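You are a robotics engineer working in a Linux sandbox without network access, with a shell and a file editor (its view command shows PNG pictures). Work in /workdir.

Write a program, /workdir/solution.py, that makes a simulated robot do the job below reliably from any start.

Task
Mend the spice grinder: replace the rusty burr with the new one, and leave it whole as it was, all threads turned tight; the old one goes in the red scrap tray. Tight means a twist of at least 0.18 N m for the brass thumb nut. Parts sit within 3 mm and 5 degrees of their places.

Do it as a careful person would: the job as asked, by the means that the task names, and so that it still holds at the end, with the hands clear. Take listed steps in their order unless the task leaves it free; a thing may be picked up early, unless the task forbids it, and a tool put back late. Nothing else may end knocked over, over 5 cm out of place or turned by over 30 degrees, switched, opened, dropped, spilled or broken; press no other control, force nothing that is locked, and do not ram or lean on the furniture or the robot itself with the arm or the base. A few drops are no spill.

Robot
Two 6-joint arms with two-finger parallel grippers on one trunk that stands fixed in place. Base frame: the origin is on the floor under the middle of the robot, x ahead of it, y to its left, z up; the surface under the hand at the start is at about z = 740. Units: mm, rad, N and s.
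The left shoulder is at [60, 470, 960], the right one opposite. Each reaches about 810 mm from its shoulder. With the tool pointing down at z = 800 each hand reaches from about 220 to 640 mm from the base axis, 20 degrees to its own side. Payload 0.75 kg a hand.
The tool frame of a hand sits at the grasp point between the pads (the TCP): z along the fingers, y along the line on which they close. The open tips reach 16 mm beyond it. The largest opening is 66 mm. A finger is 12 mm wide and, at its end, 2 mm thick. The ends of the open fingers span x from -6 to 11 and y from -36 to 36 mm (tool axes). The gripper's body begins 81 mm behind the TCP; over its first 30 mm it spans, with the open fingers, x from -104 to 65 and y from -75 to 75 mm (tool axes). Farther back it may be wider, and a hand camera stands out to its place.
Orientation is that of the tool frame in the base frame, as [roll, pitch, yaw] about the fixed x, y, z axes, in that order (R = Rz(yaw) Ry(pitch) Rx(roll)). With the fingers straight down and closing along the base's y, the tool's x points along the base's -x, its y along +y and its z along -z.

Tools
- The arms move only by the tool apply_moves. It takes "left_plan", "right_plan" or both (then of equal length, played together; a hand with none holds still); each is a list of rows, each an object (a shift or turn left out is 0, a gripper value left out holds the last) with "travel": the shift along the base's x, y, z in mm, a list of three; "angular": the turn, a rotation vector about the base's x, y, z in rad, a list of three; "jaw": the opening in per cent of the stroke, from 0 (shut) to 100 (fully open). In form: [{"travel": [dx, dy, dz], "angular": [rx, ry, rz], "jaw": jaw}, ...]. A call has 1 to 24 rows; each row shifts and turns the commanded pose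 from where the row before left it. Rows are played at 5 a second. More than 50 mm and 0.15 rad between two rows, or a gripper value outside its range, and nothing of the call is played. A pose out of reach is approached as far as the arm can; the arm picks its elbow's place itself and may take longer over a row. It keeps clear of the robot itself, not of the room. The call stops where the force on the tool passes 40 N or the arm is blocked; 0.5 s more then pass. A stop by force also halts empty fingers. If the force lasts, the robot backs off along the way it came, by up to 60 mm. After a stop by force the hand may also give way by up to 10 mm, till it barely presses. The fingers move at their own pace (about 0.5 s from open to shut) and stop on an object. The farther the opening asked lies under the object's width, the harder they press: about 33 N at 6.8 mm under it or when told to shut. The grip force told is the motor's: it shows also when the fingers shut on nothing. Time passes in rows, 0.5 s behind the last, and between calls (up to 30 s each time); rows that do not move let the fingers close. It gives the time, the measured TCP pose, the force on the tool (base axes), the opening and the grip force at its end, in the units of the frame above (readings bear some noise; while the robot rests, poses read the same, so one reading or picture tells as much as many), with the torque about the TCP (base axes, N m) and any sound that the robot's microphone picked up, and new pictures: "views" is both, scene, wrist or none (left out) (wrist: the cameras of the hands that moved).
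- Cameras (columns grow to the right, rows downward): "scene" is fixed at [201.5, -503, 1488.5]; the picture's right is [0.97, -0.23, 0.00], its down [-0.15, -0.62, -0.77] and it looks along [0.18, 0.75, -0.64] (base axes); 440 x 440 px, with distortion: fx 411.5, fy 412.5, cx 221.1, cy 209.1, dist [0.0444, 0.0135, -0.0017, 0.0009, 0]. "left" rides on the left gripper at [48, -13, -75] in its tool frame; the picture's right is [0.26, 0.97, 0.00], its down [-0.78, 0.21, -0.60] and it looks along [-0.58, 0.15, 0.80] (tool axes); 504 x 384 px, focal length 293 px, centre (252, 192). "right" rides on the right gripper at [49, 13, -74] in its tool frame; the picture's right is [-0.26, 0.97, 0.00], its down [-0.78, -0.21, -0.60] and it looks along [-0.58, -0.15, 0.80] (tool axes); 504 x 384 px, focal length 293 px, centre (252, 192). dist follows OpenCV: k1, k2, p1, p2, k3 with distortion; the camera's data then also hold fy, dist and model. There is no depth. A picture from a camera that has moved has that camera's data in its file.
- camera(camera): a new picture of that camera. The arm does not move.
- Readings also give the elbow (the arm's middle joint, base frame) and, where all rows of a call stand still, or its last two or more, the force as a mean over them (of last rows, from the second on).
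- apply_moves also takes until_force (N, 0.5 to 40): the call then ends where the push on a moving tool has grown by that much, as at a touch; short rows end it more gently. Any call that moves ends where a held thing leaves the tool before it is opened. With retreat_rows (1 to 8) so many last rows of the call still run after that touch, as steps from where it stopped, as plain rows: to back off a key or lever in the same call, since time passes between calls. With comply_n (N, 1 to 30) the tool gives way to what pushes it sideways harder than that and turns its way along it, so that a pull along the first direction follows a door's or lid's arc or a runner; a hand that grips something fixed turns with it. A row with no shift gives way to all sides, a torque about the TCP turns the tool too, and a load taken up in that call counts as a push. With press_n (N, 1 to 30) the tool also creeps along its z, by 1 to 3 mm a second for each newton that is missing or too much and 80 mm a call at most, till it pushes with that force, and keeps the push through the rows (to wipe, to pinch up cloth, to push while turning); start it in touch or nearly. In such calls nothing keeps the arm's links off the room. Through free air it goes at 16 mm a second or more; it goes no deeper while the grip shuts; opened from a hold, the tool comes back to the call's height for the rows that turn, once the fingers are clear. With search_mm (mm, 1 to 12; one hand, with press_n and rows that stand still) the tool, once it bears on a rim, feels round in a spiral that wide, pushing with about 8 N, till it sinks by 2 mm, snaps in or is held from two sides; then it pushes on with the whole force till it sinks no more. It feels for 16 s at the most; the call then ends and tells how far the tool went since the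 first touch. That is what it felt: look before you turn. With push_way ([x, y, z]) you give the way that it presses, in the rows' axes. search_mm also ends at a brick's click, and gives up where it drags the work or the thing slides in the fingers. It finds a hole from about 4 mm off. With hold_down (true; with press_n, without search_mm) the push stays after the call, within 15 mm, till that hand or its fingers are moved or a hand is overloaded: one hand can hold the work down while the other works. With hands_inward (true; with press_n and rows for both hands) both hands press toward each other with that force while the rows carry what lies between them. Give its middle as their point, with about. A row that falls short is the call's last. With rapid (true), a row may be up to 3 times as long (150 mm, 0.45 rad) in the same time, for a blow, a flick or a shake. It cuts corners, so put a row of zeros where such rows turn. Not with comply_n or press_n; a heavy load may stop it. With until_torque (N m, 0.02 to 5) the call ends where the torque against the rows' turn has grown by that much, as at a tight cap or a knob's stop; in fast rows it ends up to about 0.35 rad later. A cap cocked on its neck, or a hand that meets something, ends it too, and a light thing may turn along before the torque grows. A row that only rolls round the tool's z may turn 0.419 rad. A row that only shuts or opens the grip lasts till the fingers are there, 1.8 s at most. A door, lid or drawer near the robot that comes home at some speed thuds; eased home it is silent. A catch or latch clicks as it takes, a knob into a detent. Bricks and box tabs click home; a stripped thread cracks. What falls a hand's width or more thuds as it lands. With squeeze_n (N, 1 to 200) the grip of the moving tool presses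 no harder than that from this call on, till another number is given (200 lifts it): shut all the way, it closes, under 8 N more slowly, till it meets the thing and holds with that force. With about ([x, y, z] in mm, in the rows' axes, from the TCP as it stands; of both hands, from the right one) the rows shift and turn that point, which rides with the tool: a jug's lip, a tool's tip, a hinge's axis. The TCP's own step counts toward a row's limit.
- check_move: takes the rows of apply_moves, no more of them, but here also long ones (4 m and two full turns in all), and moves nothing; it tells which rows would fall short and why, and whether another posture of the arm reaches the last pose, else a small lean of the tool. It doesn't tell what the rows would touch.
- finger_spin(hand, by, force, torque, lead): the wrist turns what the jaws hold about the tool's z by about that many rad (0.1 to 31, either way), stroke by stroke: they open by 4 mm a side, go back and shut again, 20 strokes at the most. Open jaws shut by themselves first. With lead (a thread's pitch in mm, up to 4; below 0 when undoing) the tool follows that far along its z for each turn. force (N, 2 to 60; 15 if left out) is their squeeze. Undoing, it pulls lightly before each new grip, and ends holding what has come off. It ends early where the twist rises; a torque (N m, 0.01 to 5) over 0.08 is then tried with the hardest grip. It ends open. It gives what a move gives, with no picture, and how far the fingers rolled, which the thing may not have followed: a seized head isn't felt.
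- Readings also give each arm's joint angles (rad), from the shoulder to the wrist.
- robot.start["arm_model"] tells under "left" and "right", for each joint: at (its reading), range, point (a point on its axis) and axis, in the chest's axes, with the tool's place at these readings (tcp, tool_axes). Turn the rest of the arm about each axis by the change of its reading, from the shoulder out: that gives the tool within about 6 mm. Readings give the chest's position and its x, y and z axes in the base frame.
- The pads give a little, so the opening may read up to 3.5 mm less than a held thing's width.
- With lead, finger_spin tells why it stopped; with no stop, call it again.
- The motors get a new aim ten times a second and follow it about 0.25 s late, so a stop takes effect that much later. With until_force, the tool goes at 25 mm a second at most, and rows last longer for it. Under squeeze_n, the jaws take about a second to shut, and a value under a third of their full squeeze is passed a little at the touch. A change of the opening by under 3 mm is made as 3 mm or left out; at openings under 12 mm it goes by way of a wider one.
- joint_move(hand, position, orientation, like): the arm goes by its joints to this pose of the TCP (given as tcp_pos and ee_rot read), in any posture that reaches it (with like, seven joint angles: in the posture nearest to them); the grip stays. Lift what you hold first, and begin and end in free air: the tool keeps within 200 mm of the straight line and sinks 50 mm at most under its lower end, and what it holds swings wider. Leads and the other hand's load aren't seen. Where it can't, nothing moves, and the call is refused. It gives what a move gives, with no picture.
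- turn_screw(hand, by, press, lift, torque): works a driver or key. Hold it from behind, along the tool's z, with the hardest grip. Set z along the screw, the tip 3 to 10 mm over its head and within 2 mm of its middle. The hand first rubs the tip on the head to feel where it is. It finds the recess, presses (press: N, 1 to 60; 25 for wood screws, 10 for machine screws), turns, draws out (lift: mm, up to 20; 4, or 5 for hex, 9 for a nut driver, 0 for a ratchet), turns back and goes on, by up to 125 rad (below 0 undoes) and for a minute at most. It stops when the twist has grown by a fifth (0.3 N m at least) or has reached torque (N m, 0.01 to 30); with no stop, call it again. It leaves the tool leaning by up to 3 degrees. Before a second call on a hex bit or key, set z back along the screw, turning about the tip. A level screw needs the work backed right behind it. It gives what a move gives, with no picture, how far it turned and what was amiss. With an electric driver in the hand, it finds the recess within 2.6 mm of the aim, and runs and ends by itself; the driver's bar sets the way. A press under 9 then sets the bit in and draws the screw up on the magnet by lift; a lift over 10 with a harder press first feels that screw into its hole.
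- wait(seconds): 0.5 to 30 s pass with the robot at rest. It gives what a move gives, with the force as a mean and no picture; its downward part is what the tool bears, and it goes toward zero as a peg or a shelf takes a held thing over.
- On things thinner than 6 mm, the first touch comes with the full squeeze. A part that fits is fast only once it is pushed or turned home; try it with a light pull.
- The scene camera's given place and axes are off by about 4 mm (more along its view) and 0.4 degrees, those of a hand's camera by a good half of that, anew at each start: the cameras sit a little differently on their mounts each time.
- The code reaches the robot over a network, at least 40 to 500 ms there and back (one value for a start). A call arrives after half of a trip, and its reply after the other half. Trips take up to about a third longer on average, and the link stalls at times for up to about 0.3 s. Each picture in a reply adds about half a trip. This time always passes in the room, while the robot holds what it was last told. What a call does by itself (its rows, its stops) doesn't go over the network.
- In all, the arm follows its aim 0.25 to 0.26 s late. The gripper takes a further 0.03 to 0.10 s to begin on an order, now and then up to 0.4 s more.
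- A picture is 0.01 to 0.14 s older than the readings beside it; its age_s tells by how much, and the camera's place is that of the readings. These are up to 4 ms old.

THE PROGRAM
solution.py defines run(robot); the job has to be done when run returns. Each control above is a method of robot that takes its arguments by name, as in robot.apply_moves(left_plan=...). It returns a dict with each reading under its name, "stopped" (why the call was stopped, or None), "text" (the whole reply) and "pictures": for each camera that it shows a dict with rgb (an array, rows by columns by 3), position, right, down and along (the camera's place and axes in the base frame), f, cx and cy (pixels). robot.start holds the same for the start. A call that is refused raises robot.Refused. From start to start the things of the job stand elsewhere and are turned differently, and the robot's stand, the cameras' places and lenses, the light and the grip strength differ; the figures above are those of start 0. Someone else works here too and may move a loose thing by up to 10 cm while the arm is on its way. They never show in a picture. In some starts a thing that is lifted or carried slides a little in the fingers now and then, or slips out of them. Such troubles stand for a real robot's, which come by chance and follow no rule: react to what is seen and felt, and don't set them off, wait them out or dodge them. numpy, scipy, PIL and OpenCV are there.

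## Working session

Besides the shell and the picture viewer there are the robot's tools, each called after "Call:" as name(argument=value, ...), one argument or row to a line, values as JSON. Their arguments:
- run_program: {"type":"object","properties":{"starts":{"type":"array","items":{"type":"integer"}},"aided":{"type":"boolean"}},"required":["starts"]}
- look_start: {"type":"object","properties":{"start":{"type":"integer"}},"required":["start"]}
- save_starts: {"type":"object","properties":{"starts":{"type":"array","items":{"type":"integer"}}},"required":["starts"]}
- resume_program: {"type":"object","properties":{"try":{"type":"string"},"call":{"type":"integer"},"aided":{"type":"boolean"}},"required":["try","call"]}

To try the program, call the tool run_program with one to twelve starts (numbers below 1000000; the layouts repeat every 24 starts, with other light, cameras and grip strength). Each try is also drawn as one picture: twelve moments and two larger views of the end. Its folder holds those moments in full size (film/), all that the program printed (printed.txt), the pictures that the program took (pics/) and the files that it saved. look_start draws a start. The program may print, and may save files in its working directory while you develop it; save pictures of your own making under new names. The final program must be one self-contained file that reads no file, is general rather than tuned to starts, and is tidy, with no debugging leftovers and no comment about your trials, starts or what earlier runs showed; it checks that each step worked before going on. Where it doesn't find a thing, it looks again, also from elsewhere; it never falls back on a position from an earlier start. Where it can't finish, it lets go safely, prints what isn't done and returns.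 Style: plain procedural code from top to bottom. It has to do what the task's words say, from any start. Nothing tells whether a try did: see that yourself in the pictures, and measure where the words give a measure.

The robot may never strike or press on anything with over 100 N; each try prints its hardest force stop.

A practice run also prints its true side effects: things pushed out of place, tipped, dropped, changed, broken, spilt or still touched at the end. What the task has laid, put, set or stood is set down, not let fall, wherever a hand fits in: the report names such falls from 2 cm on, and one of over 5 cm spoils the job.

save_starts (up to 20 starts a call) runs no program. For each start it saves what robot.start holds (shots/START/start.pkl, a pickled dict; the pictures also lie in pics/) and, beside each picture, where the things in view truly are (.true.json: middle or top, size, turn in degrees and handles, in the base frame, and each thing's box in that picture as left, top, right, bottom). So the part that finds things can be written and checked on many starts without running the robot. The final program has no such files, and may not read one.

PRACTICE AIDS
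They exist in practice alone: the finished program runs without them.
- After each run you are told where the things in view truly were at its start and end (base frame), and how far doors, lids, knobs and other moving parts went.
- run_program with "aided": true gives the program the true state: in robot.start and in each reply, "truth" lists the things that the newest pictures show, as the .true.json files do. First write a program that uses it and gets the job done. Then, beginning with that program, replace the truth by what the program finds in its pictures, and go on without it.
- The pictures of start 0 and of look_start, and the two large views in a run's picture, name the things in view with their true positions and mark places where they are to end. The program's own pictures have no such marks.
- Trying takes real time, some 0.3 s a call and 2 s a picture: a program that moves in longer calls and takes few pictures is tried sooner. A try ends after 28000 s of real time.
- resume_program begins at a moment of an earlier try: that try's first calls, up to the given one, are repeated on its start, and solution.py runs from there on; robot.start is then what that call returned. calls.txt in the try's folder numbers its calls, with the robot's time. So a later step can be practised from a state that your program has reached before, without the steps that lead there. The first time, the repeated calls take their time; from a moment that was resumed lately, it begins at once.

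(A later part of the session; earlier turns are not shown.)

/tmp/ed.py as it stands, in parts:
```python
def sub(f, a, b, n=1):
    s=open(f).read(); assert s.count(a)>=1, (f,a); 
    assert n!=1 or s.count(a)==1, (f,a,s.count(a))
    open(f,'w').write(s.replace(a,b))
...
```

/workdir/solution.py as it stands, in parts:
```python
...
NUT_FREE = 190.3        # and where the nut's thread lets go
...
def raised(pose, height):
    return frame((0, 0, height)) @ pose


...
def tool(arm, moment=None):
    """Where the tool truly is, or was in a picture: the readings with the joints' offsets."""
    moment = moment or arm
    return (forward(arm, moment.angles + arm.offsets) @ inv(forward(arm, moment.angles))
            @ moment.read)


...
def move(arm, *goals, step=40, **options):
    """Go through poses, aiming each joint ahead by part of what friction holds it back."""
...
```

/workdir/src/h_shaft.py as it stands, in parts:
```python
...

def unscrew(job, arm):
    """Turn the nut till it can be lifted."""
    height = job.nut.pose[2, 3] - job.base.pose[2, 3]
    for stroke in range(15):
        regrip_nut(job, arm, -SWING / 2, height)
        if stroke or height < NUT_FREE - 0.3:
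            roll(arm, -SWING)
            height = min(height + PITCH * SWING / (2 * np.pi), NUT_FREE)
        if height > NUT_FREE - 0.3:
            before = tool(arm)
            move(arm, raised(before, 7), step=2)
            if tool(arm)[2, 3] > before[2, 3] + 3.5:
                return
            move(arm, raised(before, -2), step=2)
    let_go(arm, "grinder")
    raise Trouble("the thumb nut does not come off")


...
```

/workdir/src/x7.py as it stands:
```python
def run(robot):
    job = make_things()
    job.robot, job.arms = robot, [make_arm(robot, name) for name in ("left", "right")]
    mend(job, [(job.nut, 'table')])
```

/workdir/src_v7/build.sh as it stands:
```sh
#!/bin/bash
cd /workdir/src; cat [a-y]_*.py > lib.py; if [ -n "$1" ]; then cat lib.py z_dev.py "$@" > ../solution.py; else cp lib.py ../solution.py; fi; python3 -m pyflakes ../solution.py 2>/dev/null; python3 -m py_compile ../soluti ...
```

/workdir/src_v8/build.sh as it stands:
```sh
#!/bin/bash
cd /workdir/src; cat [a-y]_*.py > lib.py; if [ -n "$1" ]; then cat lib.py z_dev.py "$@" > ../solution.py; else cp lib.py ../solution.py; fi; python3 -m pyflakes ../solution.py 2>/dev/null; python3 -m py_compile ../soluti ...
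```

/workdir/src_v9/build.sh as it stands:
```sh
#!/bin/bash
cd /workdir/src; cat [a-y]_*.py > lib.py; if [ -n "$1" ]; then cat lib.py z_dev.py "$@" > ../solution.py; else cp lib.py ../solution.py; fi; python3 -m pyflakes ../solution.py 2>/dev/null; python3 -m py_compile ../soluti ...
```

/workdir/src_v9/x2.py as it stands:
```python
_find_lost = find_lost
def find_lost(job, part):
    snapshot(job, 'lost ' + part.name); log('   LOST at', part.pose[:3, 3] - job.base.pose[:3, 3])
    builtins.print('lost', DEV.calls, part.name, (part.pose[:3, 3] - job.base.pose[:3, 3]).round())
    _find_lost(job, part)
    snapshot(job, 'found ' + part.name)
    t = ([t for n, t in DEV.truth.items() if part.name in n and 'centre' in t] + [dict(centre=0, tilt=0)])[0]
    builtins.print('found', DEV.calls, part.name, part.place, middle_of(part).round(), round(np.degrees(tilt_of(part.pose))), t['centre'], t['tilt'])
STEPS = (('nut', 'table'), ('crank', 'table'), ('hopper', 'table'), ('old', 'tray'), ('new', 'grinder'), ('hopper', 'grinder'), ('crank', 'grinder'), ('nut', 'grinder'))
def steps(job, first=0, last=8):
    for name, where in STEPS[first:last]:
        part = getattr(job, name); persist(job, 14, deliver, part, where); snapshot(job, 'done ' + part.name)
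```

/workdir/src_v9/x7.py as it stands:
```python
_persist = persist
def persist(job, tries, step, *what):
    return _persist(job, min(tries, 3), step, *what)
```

```bash
cd /workdir; for r in $(ls -d runs/*/ | tail -120); do if [ -f $r/log.txt ] && grep -q "unscrew" $r/log.txt; then echo "== $r"; grep -B1 -E "^ *[0-9]+ +[0-9.]+ [lr] unscrew" $r/log.txt | grep -v "^--" | sed -E 's/\[ +/[/g; s/ +\]/]/g; s/ +/ /g' | sed -E "s/ sl \[[^]]*\]//" | cut -c1-170 | head -12; fi; done | head -150
```

```text
== runs/030_start58/
 132 259.4 l roll/unscrew [417.7 193.4 950.6] q5 2.59 w 27.0 F [-2.2 0.2 0.8] M [11 -22 -5] rel [0.6 -0.1 189.9] [0.5 -0.1 -63.1]
 133 260.9 l unscrew/take [417.5 193.2 950.8] q5 2.61 w 27.0 F [0.5 -2. -16.8] M [-2 -12 3] rel [0.8 -0.3 190.1] [0.3 0. -62.2]
 134 261.9 l unscrew/take [417.6 193.2 950.8] q5 2.59 w 27.0 F [3.5 -2.3 -11.6] M [13 -13 6] rel [0.7 -0.3 190.1] [0.3 0. -63.2]
 142 274.8 l roll/unscrew [418.1 193. 952.1] q5 2.58 w 25.3 F [1.4 -0.2 4.6] M [17 -12 -1] rel [-0.2 0.1 190.4] [0.6 0.1 -63.1]
 143 276.2 l unscrew/take [416.9 193. 952.9] q5 2.60 w 25.3 F [3.2 -2.8 -15.5] M [2 -16 -8] rel [0.1 -1.3 191.2] [0. 0.2 -62.4]
 144 277.2 l unscrew/take [417.7 192.8 952.4] q5 2.58 w 25.3 F [3.5 -1.4 -9.1] M [7 9 5] rel [0.1 -0.4 190.7] [0.1 0.1 -62.9]
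 155 294.1 l roll/unscrew [417.8 193.3 949.7] q5 2.58 w 27.0 F [0. -1. 1.1] M [-3 -4 -5] rel [-0. -0.2 190.5] [0.2 -0.1 -62.9]
 156 295.5 l unscrew/take [417.4 193.2 953.3] q5 2.59 w 27.0 F [-0.1 -0.2 -3.2] M [-1 -5 -3] rel [0.3 -0.7 194.1] [-0.3 -0.2 -62.4]
== runs/030_start59/
 130 255.5 l roll/unscrew [516.4 277.7 950.8] q5 2.59 w 26.8 F [0.2 -0.1 -0.2] M [19 -9 -5] rel [-0.3 -0.2 189.4] [0.4 0.5 -62.8]
 131 257.0 l unscrew/take [516.3 277.7 950.8] q5 2.60 w 26.8 F [4.1 -1.9 -6.] M [1 -24 -2] rel [-0.3 -0.3 189.4] [0.4 0.5 -62.4]
 132 258.1 l unscrew/take [516.2 277.8 950.9] q5 2.60 w 26.8 F [7.8 -2.4 -4.4] M [-5 1 4] rel [-0.4 -0.5 189.5] [0.3 0.5 -62.6]
 140 271.8 l roll/unscrew [516.8 277.5 952.2] q5 2.58 w 26.6 F [-3.6 0.9 4.5] M [12 -11 -6] rel [-0.3 0.2 190.5] [0.2 0.1 -62.9]
 141 273.3 l unscrew/take [516.7 277.4 952.3] q5 2.59 w 26.6 F [-0.4 0. -6.1] M [6 -25 -3] rel [-0.2 -0.1 190.7] [-0.2 0.2 -62.3]
 142 274.4 l unscrew/take [516.7 277.4 952.2] q5 2.59 w 26.6 F [1.8 -1.4 -1.8] M [-10 7 6] rel [-0.2 -0.1 190.6] [-0.2 0.3 -62.5]
 149 286.3 l roll/unscrew [516.5 277.4 951.8] q5 2.59 w 25.3 F [2. -1.1 -0.8] M [0 -2 -3] rel [0.3 -0.2 190.7] [0.2 -0.1 -62.7]
 150 287.8 l unscrew/take [515.6 277.5 956.1] q5 2.60 w 25.3 F [-1.5 0.7 -2.7] M [-1 -2 -2] rel [0.1 -1.2 195.] [-0.2 0.2 -62.2]
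== runs/030_start60/
 134 263.5 l roll/unscrew [445.8 145.5 949.4] q5 2.60 w 26.8 F [-0.1 -0.8 6.1] M [2 -19 -9] rel [0.2 0.1 189.5] [0.3 -0.1 -62.4]
 135 264.9 l unscrew/take [445.5 145.6 949.6] q5 2.61 w 26.8 F [1.2 -2.3 -7.2] M [-7 -21 -6] rel [0. -0.3 189.7] [-0.1 0.2 -62.1]
 136 266.0 l unscrew/take [445.6 145.6 949.5] q5 2.61 w 26.8 F [3.9 -3.6 1.9] M [7 5 2] rel [0.1 -0.2 189.6] [0. 0.1 -62.1]
 146 281.9 l roll/unscrew [446.1 144.2 950.4] q5 2.60 w 26.8 F [1. -0.5 6.5] M [6 20 -7] rel [0.2 0. 190.1] [0.4 0.3 -62.5]
 147 283.3 l unscrew/take [445.9 144. 950.6] q5 2.61 w 26.8 F [-1.4 1.7 -7.2] M [-2 -22 1] rel [0.2 -0.2 190.3] [0.1 0.6 -62.1]
 148 284.5 l unscrew/take [445.8 144.1 950.6] q5 2.61 w 26.8 F [1.3 -1.2 -6.1] M [4 -18 10] rel [0.2 -0.3 190.3] [0.1 0.6 -62.1]
 157 299.5 l roll/unscrew [445.7 146.7 951.1] q5 2.57 w 25.2 F [1.5 -2.3 0.8] M [-10 2 -6] rel [-0.7 -0.1 190.7] [0.3 -0.6 -62.6]
 158 301.0 l unscrew/take [445.5 146.7 958.8] q5 2.58 w 25.2 F [-0.4 0.4 -1.9] M [-3 -1 0] rel [-0.8 -0.4 198.4] [0.2 -0.4 -62.3]
== runs/030_start61/
 136 300.2 l roll/unscrew [392.1 154.2 948.5] q5 2.58 w 25.5 F [1.4 -3.5 -0.4] M [-1 -15 -5] rel [0.5 -2.1 189.4] [-0.3 -0.3 -63.]
 137 301.9 l unscrew/take [392. 154. 948.6] q5 2.60 w 25.5 F [0.7 -3.5 -9.8] M [5 -18 -5] rel [0.3 -2.2 189.5] [0. 0.3 -62.2]
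 138 303.2 l unscrew/take [392.3 154. 948.6] q5 2.58 w 25.5 F [-0.2 -2.7 -0.8] M [9 -11 3] rel [0.7 -2.2 189.5] [-0.1 0. -63.2]
 146 318.2 l roll/unscrew [391.9 155.5 949.1] q5 2.60 w 27.0 F [2.7 -2.2 0.1] M [0 -35 -3] rel [0.2 -1.2 190.2] [-0.2 -0.4 -63.1]
 147 319.8 l unscrew/take [389.4 154.4 949.4] q5 2.61 w 27.0 F [0.5 -1.2 -12.5] M [-8 -30 -2] rel [-2.1 -3.1 190.6] [-0.4 0.3 -62.6]
 148 321.1 l unscrew/take [389.4 154.3 949.4] q5 2.61 w 27.0 F [-1.7 -1.1 -3.] M [-9 9 2] rel [-2. -3. 190.5] [-0. 0.1 -62.8]
 157 337.4 l roll/unscrew [389.3 154.5 950.1] q5 2.59 w 25.2 F [3.7 -2.6 0.] M [4 1 -4] rel [0.1 -1.8 190.6] [-0. 0. -62.7]
 158 339.1 l unscrew/take [388.4 155.3 954.8] q5 2.61 w 25.2 F [1.2 -0.7 -0.7] M [-8 -7 -7] rel [-1.1 -1.2 195.3] [0.3 0.4 -62.]
== runs/030_start62/
 119 246.5 l roll/unscrew [474.1 245.8 947.4] q5 2.59 w 26.7 F [1.2 -0.1 -0.3] M [-9 15 -7] rel [-0.2 -0.5 189.2] [-0. 0.3 -62.7]
 120 248.0 l unscrew/take [473.1 245.9 947.6] q5 2.60 w 26.7 F [3.5 -1.6 -10.5] M [-11 -14 -6] rel [-0.1 -1.6 189.4] [-0.2 0.4 -62.2]
 121 249.1 l unscrew/take [473.6 245.8 947.5] q5 2.60 w 26.7 F [3.5 -0.9 -5.5] M [-16 9 6] rel [-0.1 -1.1 189.3] [-0.2 0.4 -62.5]
 130 264.5 l roll/unscrew [473.9 246. 949.1] q5 2.58 w 26.7 F [-0.6 0.3 0.5] M [-2 12 -5] rel [-0.5 -0.7 190.] [-0.1 0.2 -62.9]
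 131 266.0 l unscrew/take [473.8 246. 949.3] q5 2.59 w 26.7 F [0.3 0. -13.] M [-9 -14 -2] rel [-0.4 -0.9 190.1] [-0.3 0.1 -62.4]
 132 267.1 l unscrew/take [473.8 245.9 949.2] q5 2.59 w 26.7 F [1.9 0.1 -6.7] M [1 2 9] rel [-0.4 -0.8 190.] [-0.2 0.2 -62.4]
 140 281.1 l roll/unscrew [473.1 245.9 950.3] q5 2.58 w 25.4 F [0.9 -0.1 -0.2] M [-3 -8 -2] rel [0.2 -1.2 190.7] [-0. 0.1 -62.9]
 141 282.8 l unscrew/take [472.3 245.9 955.3] q5 2.60 w 25.4 F [0.4 -0.2 -1.8] M [-1 4 -1] rel [0.2 -2.2 195.7] [-0.6 0.3 -62.3]
== runs/030_start63/
 128 298.6 l roll/unscrew [422.8 157.7 949.5] q5 2.60 w 25.3 F [0.5 0.4 2.] M [2 19 -3] rel [0.1 -0. 188.9] [-0.4 0.4 -62.9]
 129 300.4 l unscrew/take [422.7 157.8 949.7] q5 2.60 w 25.3 F [0.8 -1.3 -13.5] M [-7 -18 -3] rel [0.2 -0.3 189.] [-0.7 0.4 -62.5]
 130 301.8 l unscrew/take [422.7 157.7 949.6] q5 2.60 w 25.3 F [1.8 -0.8 -6.1] M [0 -4 6] rel [0.2 -0.2 189.] [-0.7 0.4 -62.7]
 136 314.3 l roll/unscrew [422. 159.9 951.7] q5 2.58 w 26.7 F [0.3 1.1 0.2] M [-6 17 -8] rel [-0.6 -1.2 189.8] [-0.5 -0.3 -63.]
 137 316.1 l unscrew/take [421.8 159.9 951.9] q5 2.59 w 26.7 F [0.5 0.6 -12.9] M [-8 -10 -6] rel [-0.5 -1.4 190.] [-0.6 -0.4 -62.3]
 138 317.5 l unscrew/take [422. 159.9 951.9] q5 2.59 w 26.7 F [0.4 0.8 -5.1] M [-3 -6 3] rel [-0.5 -1.3 190.] [-0.6 -0.4 -62.3]
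 146 333.4 l roll/unscrew [423. 157.8 951.4] q5 2.57 w 25.5 F [3.7 -3.1 0.3] M [1 6 -6] rel [-0.2 -0. 190.9] [0.3 0.4 -63.3]
 147 335.2 l unscrew/take [422.1 158.3 952.] q5 2.58 w 25.3 F [2.5 -1.5 -12.9] M [-11 -20 0] rel [0.1 -1.2 191.5] [-0.4 0.3 -62.7]
 148 336.6 l unscrew/take [422.9 158. 951.8] q5 2.58 w 25.3 F [1.2 -2.7 -5.7] M [4 5 0] rel [-0.2 -0.4 191.3] [-0. 0.4 -62.7]
 157 353.8 l roll/unscrew [421.4 160.3 951.8] q5 2.59 w 26.7 F [1.3 -0.2 2.1] M [1 -1 -1] rel [-0.8 -2.2 190.7] [-0.1 0.3 -62.5]
 158 355.6 l unscrew/take [420.5 158.8 956.7] q5 2.60 w 26.7 F [-1.5 1. -2.1] M [-2 0 -4] rel [0.8 -1.8 195.6] [-0.3 0.3 -62.2]
== runs/030_start64/
 128 266.6 l roll/unscrew [509.7 162.9 948.2] q5 2.60 w 26.4 F [0.4 -0.9 5.2] M [5 1 -2] rel [0.6 -0.2 189.2] [-0.2 -0.1 -62.4]
 129 268.2 l unscrew/take [509.7 162.8 949.1] q5 2.60 w 25.5 F [-3.7 1.3 -11.2] M [-4 -10 -2] rel [0.7 -0.4 190.] [-1. 0.2 -62.4]
 130 269.3 l unscrew/take [509.8 162.7 948.9] q5 2.60 w 25.3 F [2. -2.5 2.2] M [5 14 1] rel [0.9 -0. 189.9] [-0.2 -0.2 -62.2]
 137 281.9 l roll/unscrew [509.9 161.8 949.4] q5 2.58 w 26.8 F [2.2 -3. -0.8] M [6 -28 -2] rel [1.4 0.2 190.4] [0.5 0. -63.4]
 138 283.4 l unscrew/take [508.8 162.4 949.8] q5 2.60 w 26.8 F [0.7 -1.1 -8.5] M [-8 -20 -4] rel [1.2 -1.2 190.8] [0. 0.1 -62.8]
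 139 284.6 l unscrew/take [509.7 162.2 949.4] q5 2.59 w 26.8 F [5.8 -2.7 0.3] M [0 9 2] rel [1.2 -0.2 190.4] [0.3 0. -63.]
 147 298.7 l roll/unscrew [509.7 164. 949.6] q5 2.58 w 25.1 F [-0.2 1. 0.] M [1 -1 3] rel [0.4 0.2 191.3] [0. -0.1 -63.]
 148 300.2 l unscrew/take [509.9 164. 959.3] q5 2.59 w 25.1 F [-3.2 2.7 -1.7] M [-7 -2 -4] rel [0.3 0.4 201.] [0.2 -0.1 -62.2]
== runs/030_start65/
 131 255.0 l roll/unscrew [486.1 274.2 949.6] q5 2.59 w 25.3 F [-0.9 0.4 2.7] M [-7 -1 -4] rel [-0. -0.8 189.] [0.1 -0.3 -63.4]
 132 256.5 l unscrew/take [485.1 274.2 950.1] q5 2.60 w 25.3 F [2.2 -1.2 -14.6] M [1 -27 -3] rel [-1.1 -1.1 189.5] [0.1 0.1 -62.8]
 133 257.6 l unscrew/take [485.8 274. 949.7] q5 2.60 w 25.3 F [4.6 -1.1 -5.2] M [0 9 8] rel [-0.4 -1.1 189.1] [0.1 -0. -63.]
 144 274.7 l roll/unscrew [485.1 275.4 950.2] q5 2.59 w 27.0 F [0.4 -0.4 0.2] M [12 -28 -5] rel [-0.3 -0.7 190.] [0.5 -0.5 -62.6]
 145 276.2 l unscrew/take [482.7 276.2 951.4] q5 2.60 w 27.0 F [1.6 0.4 -15.] M [3 -26 -8] rel [-2.9 -0.7 191.1] [0.6 0.2 -62.2]
 146 277.5 l unscrew/take [484.9 275.6 950.8] q5 2.59 w 27.0 F [0.8 0. -9.1] M [9 11 6] rel [-0.6 -0.6 190.5] [0.6 -0.3 -62.4]
 154 290.7 l roll/unscrew [485.4 274.7 952.] q5 2.58 w 25.3 F [3.6 -2.2 -0.7] M [7 1 -3] rel [-0.2 -1.7 190.5] [0.1 -0.3 -63.]
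 155 292.2 l unscrew/take [483.9 275.8 957.2] q5 2.59 w 25.3 F [0.1 -1.2 -1.6] M [0 -4 -1] rel [-2.3 -1.1 195.7] [0.3 0.1 -62.1]
== runs/030_start66/
 150 277.9 l roll/unscrew [435.4 94.3 949.4] q5 2.59 w 27.0 F [1. -1.2 0.6] M [-1 22 -6] rel [0.1 -0.6 189.1] [-0.7 -0.6 -63.]
 151 279.3 l unscrew/take [435.2 94.3 949.6] q5 2.60 w 27.0 F [-2. 0.6 -10.4] M [-15 -17 -2] rel [0. -0.9 189.3] [-1. -0.4 -62.3]
 152 280.3 l unscrew/take [435.5 94.2 949.6] q5 2.59 w 27.0 F [3.3 -2.9 -0.8] M [13 2 3] rel [-0. -0.5 189.4] [-0.9 -0.4 -62.8]
 160 293.1 l roll/unscrew [434.6 94.6 948.5] q5 2.59 w 25.2 F [4.6 -1.9 0.2] M [15 14 -8] rel [-0.2 -0.6 190.1] [0.1 0.3 -62.7]
 161 294.5 l unscrew/take [433.8 95.1 948.9] q5 2.60 w 25.2 F [1.1 0.3 -14.7] M [-19 -12 -5] rel [-0.2 -1.7 190.6] [-0.3 0.5 -62.1]
 162 295.5 l unscrew/take [434.9 94.5 948.8] q5 2.59 w 25.2 F [5.2 -2.2 -0.6] M [5 25 6] rel [-0.2 -0.4 190.4] [-0.1 0.4 -62.4]
 172 310.4 l roll/unscrew [435.6 93.8 951.4] q5 2.58 w 27.0 F [-0.7 -0.1 3.9] M [4 5 -4] rel [-0. -0. 190.6] [0.1 0.3 -62.6]
 173 311.8 l unscrew/take [434.8 94.3 954.5] q5 2.60 w 27.0 F [-2.4 0.5 -2.5] M [-5 -2 -1] rel [-0. -1.3 193.6] [-0.6 0.4 -61.9]
 174 313.0 l unscrew/take [435.6 93.5 951.6] q5 2.59 w 27.0 F [2. -3.4 3.3] M [-4 3 5] rel [0.2 0.1 190.7] [0. 0.4 -62.3]
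 184 327.4 l roll/unscrew [434.3 93.6 951.9] q5 2.59 w 25.2 F [3.1 -0.8 -0.2] M [5 0 -3] rel [1. -0.2 192.7] [0.4 0.1 -62.7]
 185 328.7 l unscrew/take [433.4 94. 959.8] q5 2.60 w 25.2 F [-1.9 2.1 -2.1] M [-1 -3 -8] rel [1.2 -1.3 200.6] [0.1 -0. -62.1]
== runs/030_start67/
 121 275.4 l roll/unscrew [534.8 286.6 949.2] q5 2.59 w 25.5 F [-0.2 0.2 0.3] M [-2 5 -2] rel [0.5 0.2 189.5] [-0.1 -0.2 -63.1]
 122 277.2 l unscrew/take [534.7 286.6 949.4] q5 2.60 w 25.5 F [-0.7 0.2 -8.9] M [-5 -9 -5] rel [0.6 -0.1 189.7] [-0.7 -0.3 -62.6]
 123 278.6 l unscrew/take [535. 286.5 949.2] q5 2.60 w 25.5 F [0.9 -1.2 0.7] M [2 11 -4] rel [0.5 0.3 189.5] [-0.6 -0.2 -62.7]
 130 292.6 l roll/unscrew [535. 286.5 952.3] q5 2.58 w 27.2 F [2.5 -0.3 3.6] M [-8 22 -4] rel [0.4 0.1 190.1] [-0.1 0.2 -63.1]
 131 294.4 l unscrew/take [534.8 286.5 952.8] q5 2.59 w 27.2 F [0.9 -0.1 -14.] M [-1 -16 0] rel [0.6 -0.3 190.5] [-0.7 -0. -62.6]
 132 295.8 l unscrew/take [535.1 286.5 952.6] q5 2.59 w 27.2 F [4.3 -1.7 -1.6] M [-7 23 -1] rel [0.3 -0. 190.4] [-0.7 0.1 -62.7]
 143 316.0 l roll/unscrew [534.9 286.6 949.7] q5 2.58 w 25.3 F [-0.9 -0.3 -1.] M [-4 -5 0] rel [0.2 -0.5 191.] [-0.2 -0.1 -62.7]
 144 317.7 l unscrew/take [535.9 286.4 959.3] q5 2.59 w 25.3 F [-3.1 0.4 -2.3] M [-1 -5 -1] rel [-0.2 0.5 200.6] [-0.2 -0.1 -62.4]
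== runs/030_start68/
 123 247.8 l roll/unscrew [400.7 71. 948.2] q5 2.60 w 26.9 F [-0.5 0.1 2.3] M [2 -16 -6] rel [0.2 -0.1 189.3] [0.4 0. -62.8]
 124 249.2 l unscrew/take [400.3 71. 948.4] q5 2.61 w 26.9 F [-1.2 0.6 -12.5] M [-9 -21 -6] rel [0.4 -0.6 189.5] [-0.3 0. -62.4]
 125 250.4 l unscrew/take [400.7 70.9 948.3] q5 2.60 w 26.9 F [0.7 -1.8 1.9] M [18 -2 5] rel [0.3 -0.2 189.5] [0. -0.1 -62.7]
 135 266.0 l roll/unscrew [400.8 70. 950.6] q5 2.59 w 25.2 F [2.6 -3.3 0.1] M [0 -26 -4] rel [0.8 0.9 190.1] [0.8 -0. -62.8]
 136 267.6 l unscrew/take [400.2 70.4 951.1] q5 2.60 w 25.2 F [1.4 -1.5 -16.] M [6 -9 -2] rel [0.9 -0. 190.6] [0.1 -0. -62.3]
 137 268.6 l unscrew/take [400.8 70. 950.8] q5 2.60 w 25.2 F [3.5 -3.6 0.5] M [3 20 5] rel [0.7 0.9 190.3] [0.7 -0.1 -62.3]
 148 285.6 l roll/unscrew [400.8 69.2 948.1] q5 2.59 w 26.9 F [0.4 1.2 0.7] M [0 2 1] rel [0. -0.6 191.2] [-0. -0. -62.8]
 149 287.1 l unscrew/take [401.8 68. 959.6] q5 2.59 w 26.9 F [-1.1 2.5 -0.9] M [0 1 1] rel [-0. 1. 202.8] [0.3 0. -62.4]
== runs/030_start69/
 144 306.3 l roll/unscrew [467.6 195.3 947.7] q5 2.59 w 27.0 F [0.9 -0.8 5.2] M [4 23 -7] rel [-0.8 -0.8 189.5] [0.2 -0.6 -62.8]
 145 307.9 l unscrew/take [467.3 195.4 948.] q5 2.60 w 27.0 F [-0.1 -0.5 -12.5] M [-7 -19 0] rel [-0.5 -1.1 189.8] [-0.1 -0.8 -62.3]
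 146 309.2 l unscrew/take [467.5 195.3 947.9] q5 2.60 w 27.0 F [2.8 -1.6 0.9] M [3 23 3] rel [-0.7 -0.9 189.7] [0. -0.6 -62.2]
 154 323.9 l roll/unscrew [467.6 194.9 950.5] q5 2.59 w 25.2 F [-1. 2. -0.6] M [8 13 -6] rel [0.3 -0.3 190.7] [-0.4 0.1 -62.6]
 155 325.5 l unscrew/take [467.5 194.9 950.8] q5 2.60 w 25.2 F [-1. 1.5 -9.2] M [-4 -18 -5] rel [0.5 -0.6 191.] [-0.9 -0.3 -62.2]
 156 326.8 l unscrew/take [467.7 194.9 950.7] q5 2.60 w 25.2 F [1.8 -0.4 0.6] M [1 21 5] rel [0.2 -0.4 190.9] [-0.7 -0.2 -62.2]
 163 340.6 l roll/unscrew [467.5 194.7 952.6] q5 2.58 w 26.8 F [0.3 2. 0.4] M [2 -3 -4] rel [-0.1 -1. 191.6] [-0.3 0.3 -63.1]
 164 342.2 l unscrew/take [466.8 194.7 959.5] q5 2.59 w 26.8 F [-2.1 2.1 -1.7] M [-2 -5 -5] rel [0.7 -1.4 198.5] [-0.4 0.1 -62.6]
== runs/031_start70/
 141 275.4 l roll/unscrew [433.8 100.7 950.5] q5 2.60 w 25.5 F [1.2 0.6 -0.5] M [-8 19 -7] rel [0.3 -0.7 189.9] [0.1 0.3 -62.7]
 142 277.0 l unscrew/take [433.7 100.7 950.5] q5 2.60 w 25.5 F [-1.2 1.2 -8.7] M [-6 -7 -2] rel [0.4 -1. 189.9] [-0.4 0.2 -62.7]
 143 278.1 l unscrew/take [433.9 100.7 950.4] q5 2.60 w 25.2 F [2. -1.2 2.9] M [2 23 -5] rel [0.3 -0.8 189.8] [-0.2 0.2 -62.6]
 154 295.0 l roll/unscrew [434.6 100.7 948.4] q5 2.59 w 27.0 F [0.4 -1.9 1.2] M [-11 6 -3] rel [0.6 0. 190.4] [-0.1 -0.3 -62.7]
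 155 296.4 l unscrew/take [434.3 100.5 948.8] q5 2.60 w 27.0 F [-2.9 1.2 -11.4] M [-13 -17 -2] rel [0.9 -0.3 190.7] [-0.9 -0.1 -62.1]
 156 297.5 l unscrew/take [434.4 100.5 948.6] q5 2.59 w 27.0 F [-0.1 -1.1 1.9] M [12 11 6] rel [0.8 -0.1 190.5] [-0.6 -0.1 -62.6]
 165 312.0 l roll/unscrew [433.7 100.7 950.7] q5 2.60 w 25.2 F [1.6 0.6 0.] M [2 4 -1] rel [0.9 -0.4 190.8] [-0.1 0.2 -62.8]
 166 313.5 l unscrew/take [433.8 100.8 958.9] q5 2.61 w 25.2 F [-1.2 1.7 -1.7] M [-1 -3 -3] rel [0.9 -0.5 199.1] [-0.2 0.2 -62.1]
== runs/031_start71/
 121 251.5 l roll/unscrew [493.5 248.2 949.] q5 2.59 w 26.8 F [0.1 -1.2 4.6] M [8 -17 -6] rel [-0.3 -0.4 189.4] [0.5 0.1 -62.8]
 122 253.0 l unscrew/take [493.1 248.1 949.1] q5 2.60 w 26.8 F [3.8 -2.5 -13.3] M [2 -6 -4] rel [-0.2 -1. 189.5] [0.1 0.2 -62.3]
 123 254.2 l unscrew/take [493.2 248.2 949.] q5 2.59 w 26.8 F [4. -1.5 -5.8] M [5 6 -1] rel [-0.3 -0.9 189.4] [0.1 0.2 -62.3]
 133 271.2 l roll/unscrew [493.9 247. 951.2] q5 2.59 w 25.2 F [8.4 -3.4 0.2] M [8 -8 -7] rel [0.7 0.9 190.3] [1. -0.2 -63.1]
 134 272.9 l unscrew/take [490.9 246.4 952.6] q5 2.60 w 25.2 F [2.7 -0.7 -9.8] M [-2 -24 -2] rel [1. -2.4 191.6] [0.2 0.2 -62.7]
 135 274.2 l unscrew/take [493.8 246.7 951.8] q5 2.60 w 25.2 F [2.3 -1.8 -0.3] M [16 5 6] rel [1. 0.6 190.8] [0.5 -0.3 -62.7]
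 144 290.0 l roll/unscrew [494.1 245.8 952.5] q5 2.58 w 26.0 F [0.8 -0.7 2.4] M [3 -3 -5] rel [-0.2 0.1 190.8] [0.8 0.1 -62.8]
 145 291.6 l unscrew/take [493.9 246.2 954.9] q5 2.59 w 26.0 F [-1.1 0.4 -3.2] M [-4 -5 -1] rel [-0.6 -0.2 193.2] [0.4 0.2 -62.3]
 146 293.0 l unscrew/take [494.4 245.8 953.2] q5 2.58 w 26.0 F [1. -1.1 0.] M [-2 3 1] rel [-0.2 0.4 191.5] [0.7 0.2 -62.7]
 153 305.8 l roll/unscrew [493.2 247.4 950.] q5 2.58 w 26.8 F [0.1 -1.3 0.2] M [-2 -4 1] rel [-0.1 -0.4 190.5] [0.3 -0.2 -63.1]
 154 307.3 l unscrew/take [493. 247.4 953.8] q5 2.60 w 26.8 F [1.4 -1.1 -2.9] M [-4 -7 1] rel [-0.1 -0.6 194.2] [0. -0.1 -62.4]
== runs/031_start72/
 133 257.8 l roll/unscrew [358.5 88.9 949.2] q5 2.59 w 26.5 F [-1.3 0.4 4.3] M [-2 5 -8] rel [0.2 -0.5 189.4] [-0.1 0. -62.9]
 134 259.4 l unscrew/take [358.5 88.7 949.9] q5 2.60 w 25.7 F [0.9 -0.7 -10.1] M [-7 -13 -2] rel [0.4 -0.4 190.1] [-0.3 0.1 -62.2]
 135 260.5 l unscrew/take [358.6 88.8 949.9] q5 2.59 w 25.3 F [1.4 -2.8 -2.4] M [-5 -4 5] rel [0.2 -0.5 190.1] [-0.4 0.1 -62.9]
 141 271.8 l roll/unscrew [358.7 88.4 951.] q5 2.58 w 26.9 F [2.5 -2.8 -0.8] M [-15 15 -3] rel [0.6 -0.5 190.3] [0.1 -0. -63.1]
 142 273.4 l unscrew/take [357.8 89.3 951.5] q5 2.59 w 26.7 F [0.3 -1.8 -11.2] M [-17 -14 -4] rel [0.5 -2. 190.8] [-0.5 0.1 -62.6]
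 143 274.5 l unscrew/take [358.3 88.6 951.2] q5 2.59 w 26.7 F [2.6 -2.7 -3.6] M [1 6 -2] rel [0.7 -1. 190.5] [-0.2 0.1 -62.6]
 149 285.9 l roll/unscrew [358.5 89.5 953.2] q5 2.58 w 26.7 F [1. -2.3 -0.1] M [-1 -2 -2] rel [0.5 -0.5 190.9] [-0.1 -0.2 -63.1]
 150 287.4 l unscrew/take [358. 90.3 957.3] q5 2.59 w 26.7 F [-0.3 -0.1 -1.9] M [-3 -3 -1] rel [0.2 -1.6 195.] [-0.4 -0.2 -62.6]
== runs/031_start73/
 133 264.3 l roll/unscrew [424. 38.2 948.1] q5 2.59 w 25.5 F [2.2 -3. 4.8] M [0 19 -4] rel [0.7 -0.7 188.9] [0.2 -0.5 -62.8]
 134 265.7 l unscrew/take [423.8 38.3 948.3] q5 2.59 w 25.5 F [-1.8 -0.6 -9.2] M [-11 -13 -7] rel [0.4 -0.9 189.1] [0.1 -0.2 -62.7]
 135 266.7 l unscrew/take [423.8 38.3 948.3] q5 2.59 w 25.5 F [0.2 -1.5 -8.] M [-8 -15 -6] rel [0.4 -0.8 189.1] [0.1 -0.2 -62.7]
 141 277.1 l roll/unscrew [423.8 39.9 949.9] q5 2.58 w 27.0 F [0.7 -1.5 0.7] M [-12 -21 -3] rel [-0.2 -0.3 189.8] [0. -0.2 -63.]
 142 278.5 l unscrew/take [423.6 39.9 950.1] q5 2.59 w 27.0 F [-1.4 1.4 -8.4] M [-9 -24 -3] rel [-0.4 -0.5 190.] [-0.1 0.3 -62.5]
```

```bash
cd /workdir/src; cp -r ../src ../src_v10; python3 - <<'E'
exec(open('/tmp/ed.py').read())
sub('h_shaft.py', '''def unscrew(job, arm):
''', '''def comes_free(arm):
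    """Pull at the held nut till it either follows or holds fast; tell whether it follows."""
    before = tool(arm)
    for _ in range(3):
        move(arm, raised(before, 7), step=2)
        if tool(arm)[2, 3] > before[2, 3] + 3.5:
            return True
        if arm.force[2] < -5.5:
            break
    move(arm, raised(before, -2), step=2)
    return False


def unscrew(job, arm):
''')
sub('h_shaft.py', '''        if height > NUT_FREE - 0.3:
            before = tool(arm)
            move(arm, raised(before, 7), step=2)
            if tool(arm)[2, 3] > before[2, 3] + 3.5:
                return
            move(arm, raised(before, -2), step=2)
''', '''        if height > NUT_FREE - 0.3 and comes_free(arm):
            return
''')
E
./build.sh x7.py x2.py xrun.py; tail -5 ../solution.py
```

```text
_withdraw = withdraw
def withdraw(job):
    snapshot(job, 'before end'); _withdraw(job); snapshot(job, 'end')
_run = run
def run(robot): dev_run(robot, _run)
```

Call:
run_program(
  starts=[145,133,66],
  aided=true,
)

```text
start 145: the program ran to its end; ended at 362 s after 192 calls; force stops 0; side effects: none; picture: runs/057_start145/film.png
truly, at the start (base frame, mm): spice grinder base middle [425.0, 40.0, 838.0], turned -70.0 degrees; new burr middle [347.0, -268.0, 758.0], turned -156.0 degrees; copper hopper middle [425.0, 40.0, 876.0], turned -70.0 degrees; grinder crank middle [440.0, -1.0, 933.0], turned -70.0 degrees; brass thumb nut middle [425.0, 40.0, 934.0], turned -70.0 degrees; rusty burr middle [425.0, 40.0, 858.0], turned -70.0 degrees; scrap top [527.0, -164.0, 744.0], turned 147.0 degrees; red scrap tray middle [527.0, -164.0, 755.0], turned 147.0 degrees
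truly, at the end (base frame, mm): spice grinder base middle [425.0, 40.0, 838.0], turned -70.0 degrees; new burr middle [347.0, -268.0, 758.0], turned -156.0 degrees; copper hopper middle [425.0, 40.0, 876.0], turned -70.0 degrees; grinder crank middle [441.0, -3.0, 930.0], turned -69.0 degrees; brass thumb nut middle [415.0, 251.0, 750.0], turned 60.0 degrees; rusty burr middle [425.0, 40.0, 858.0], turned -70.0 degrees; red scrap tray middle [527.0, -164.0, 755.0], turned 147.0 degrees

start 133: the program ran to its end; ended at 298 s after 161 calls; force stops 0; side effects: none; picture: runs/057_start133/film.png
truly, at the start (base frame, mm): spice grinder base middle [389.0, 151.0, 838.0], turned -20.0 degrees; new burr middle [571.0, -123.0, 758.0], turned 47.0 degrees; copper hopper middle [389.0, 151.0, 876.0], turned -20.0 degrees; grinder crank middle [430.0, 136.0, 933.0], turned -20.0 degrees; brass thumb nut middle [389.0, 151.0, 934.0], turned -20.0 degrees; rusty burr middle [389.0, 151.0, 858.0], turned -20.0 degrees; scrap top [470.0, -270.0, 744.0], turned -90.0 degrees; red scrap tray middle [470.0, -270.0, 755.0], turned -90.0 degrees
truly, at the end (base frame, mm): spice grinder base middle [389.0, 151.0, 838.0], turned -20.0 degrees; new burr middle [571.0, -123.0, 758.0], turned 47.0 degrees; copper hopper middle [390.0, 152.0, 876.0], turned -21.0 degrees; grinder crank middle [432.0, 136.0, 930.0], turned -20.0 degrees; brass thumb nut middle [444.0, 306.0, 750.0], turned 65.0 degrees; rusty burr middle [390.0, 152.0, 858.0], turned -20.0 degrees; scrap top [470.0, -270.0, 744.0], turned -90.0 degrees; leaflet middle [681.0, 147.0, 873.0], turned -90.0 degrees; red scrap tray middle [470.0, -270.0, 755.0], turned -90.0 degrees

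start 66: the program ran to its end; ended at 299 s after 162 calls; force stops 0; side effects: none; picture: runs/057_start66/film.png
truly, at the start (base frame, mm): spice grinder base middle [434.0, 86.0, 838.0], turned -122.0 degrees; new burr middle [536.0, -54.0, 758.0], turned 108.0 degrees; copper hopper middle [434.0, 86.0, 876.0], turned -122.0 degrees; grinder crank middle [411.0, 49.0, 933.0], turned -122.0 degrees; brass thumb nut middle [434.0, 86.0, 934.0], turned -122.0 degrees; rusty burr middle [434.0, 86.0, 858.0], turned -122.0 degrees; scrap top [520.0, -220.0, 744.0], turned -90.0 degrees; red scrap tray middle [520.0, -220.0, 755.0], turned -90.0 degrees
truly, at the end (base frame, mm): spice grinder base middle [434.0, 86.0, 838.0], turned -121.0 degrees; copper hopper middle [434.0, 86.0, 876.0], turned -122.0 degrees; grinder crank middle [410.0, 48.0, 930.0], turned -121.0 degrees; brass thumb nut middle [431.0, 273.0, 750.0], turned -70.0 degrees; rusty burr middle [434.0, 86.0, 858.0], turned -121.0 degrees; scrap top [520.0, -220.0, 744.0], turned -90.0 degrees; leaflet middle [700.0, 262.0, 873.0], turned -101.0 degrees
```

```bash
cd /workdir; for r in runs/057_*; do echo "== $r"; cat $r/printed.txt; grep -B1 -E "^ *[0-9]+ +[0-9.]+ [lr] comes_free" $r/log.txt | grep -v "^--" | sed -E 's/\[ +/[/g; s/ +\]/]/g; s/ +/ /g' | sed -E "s/ sl \[[^]]*\]//" | cut -c1-170 | head -14; done; cd src; ./build.sh; cd ..; cmp solution.py src/lib.py && echo libonly; awk 'length>100' solution.py | wc -l; python3 -m pyflakes solution.py 2>&1 | head
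```

```text
== runs/057_start133
 152 277.3 l roll/unscrew [392.4 154.6 950.6] q5 2.61 w 25.4 F [-0.7 -0.5 2.2] M [-3 5 -3] rel [0.6 -1. 189.9] [0. -0.3 -62.6]
 153 278.7 l comes_free/unscrew [394.1 156.4 957.2] q5 2.61 w 25.4 F [0. 0.2 -3.] M [-3 -2 0] rel [1.5 1.3 196.5] [0.4 -0. -61.9]
== runs/057_start145
 183 341.4 l roll/unscrew [424.2 40.2 951.6] q5 2.59 w 25.3 F [-2.2 2.8 0.4] M [-1 -3 1] rel [-0.1 -0.5 190.1] [0.2 0.5 -62.7]
 184 342.9 l comes_free/unscrew [423.4 41. 956.2] q5 2.59 w 25.3 F [-2.6 4.4 -2.6] M [-4 1 -4] rel [-1.2 -1. 194.7] [-0. 0.7 -62.7]
== runs/057_start66
 154 280.2 l roll/unscrew [435.3 93.6 951.8] q5 2.59 w 25.2 F [2.2 -0.1 2.7] M [-3 0 -6] rel [0.9 -0. 190.5] [-0.2 -0.3 -63.3]
 155 281.6 l comes_free/unscrew [434.8 94.7 956.] q5 2.61 w 25.2 F [-1.1 0.5 -1.7] M [-5 -13 -2] rel [0.1 -1.1 194.6] [-0.4 -0.2 -62.6]
libonly
0
python3.13: No module named pyflakes
```

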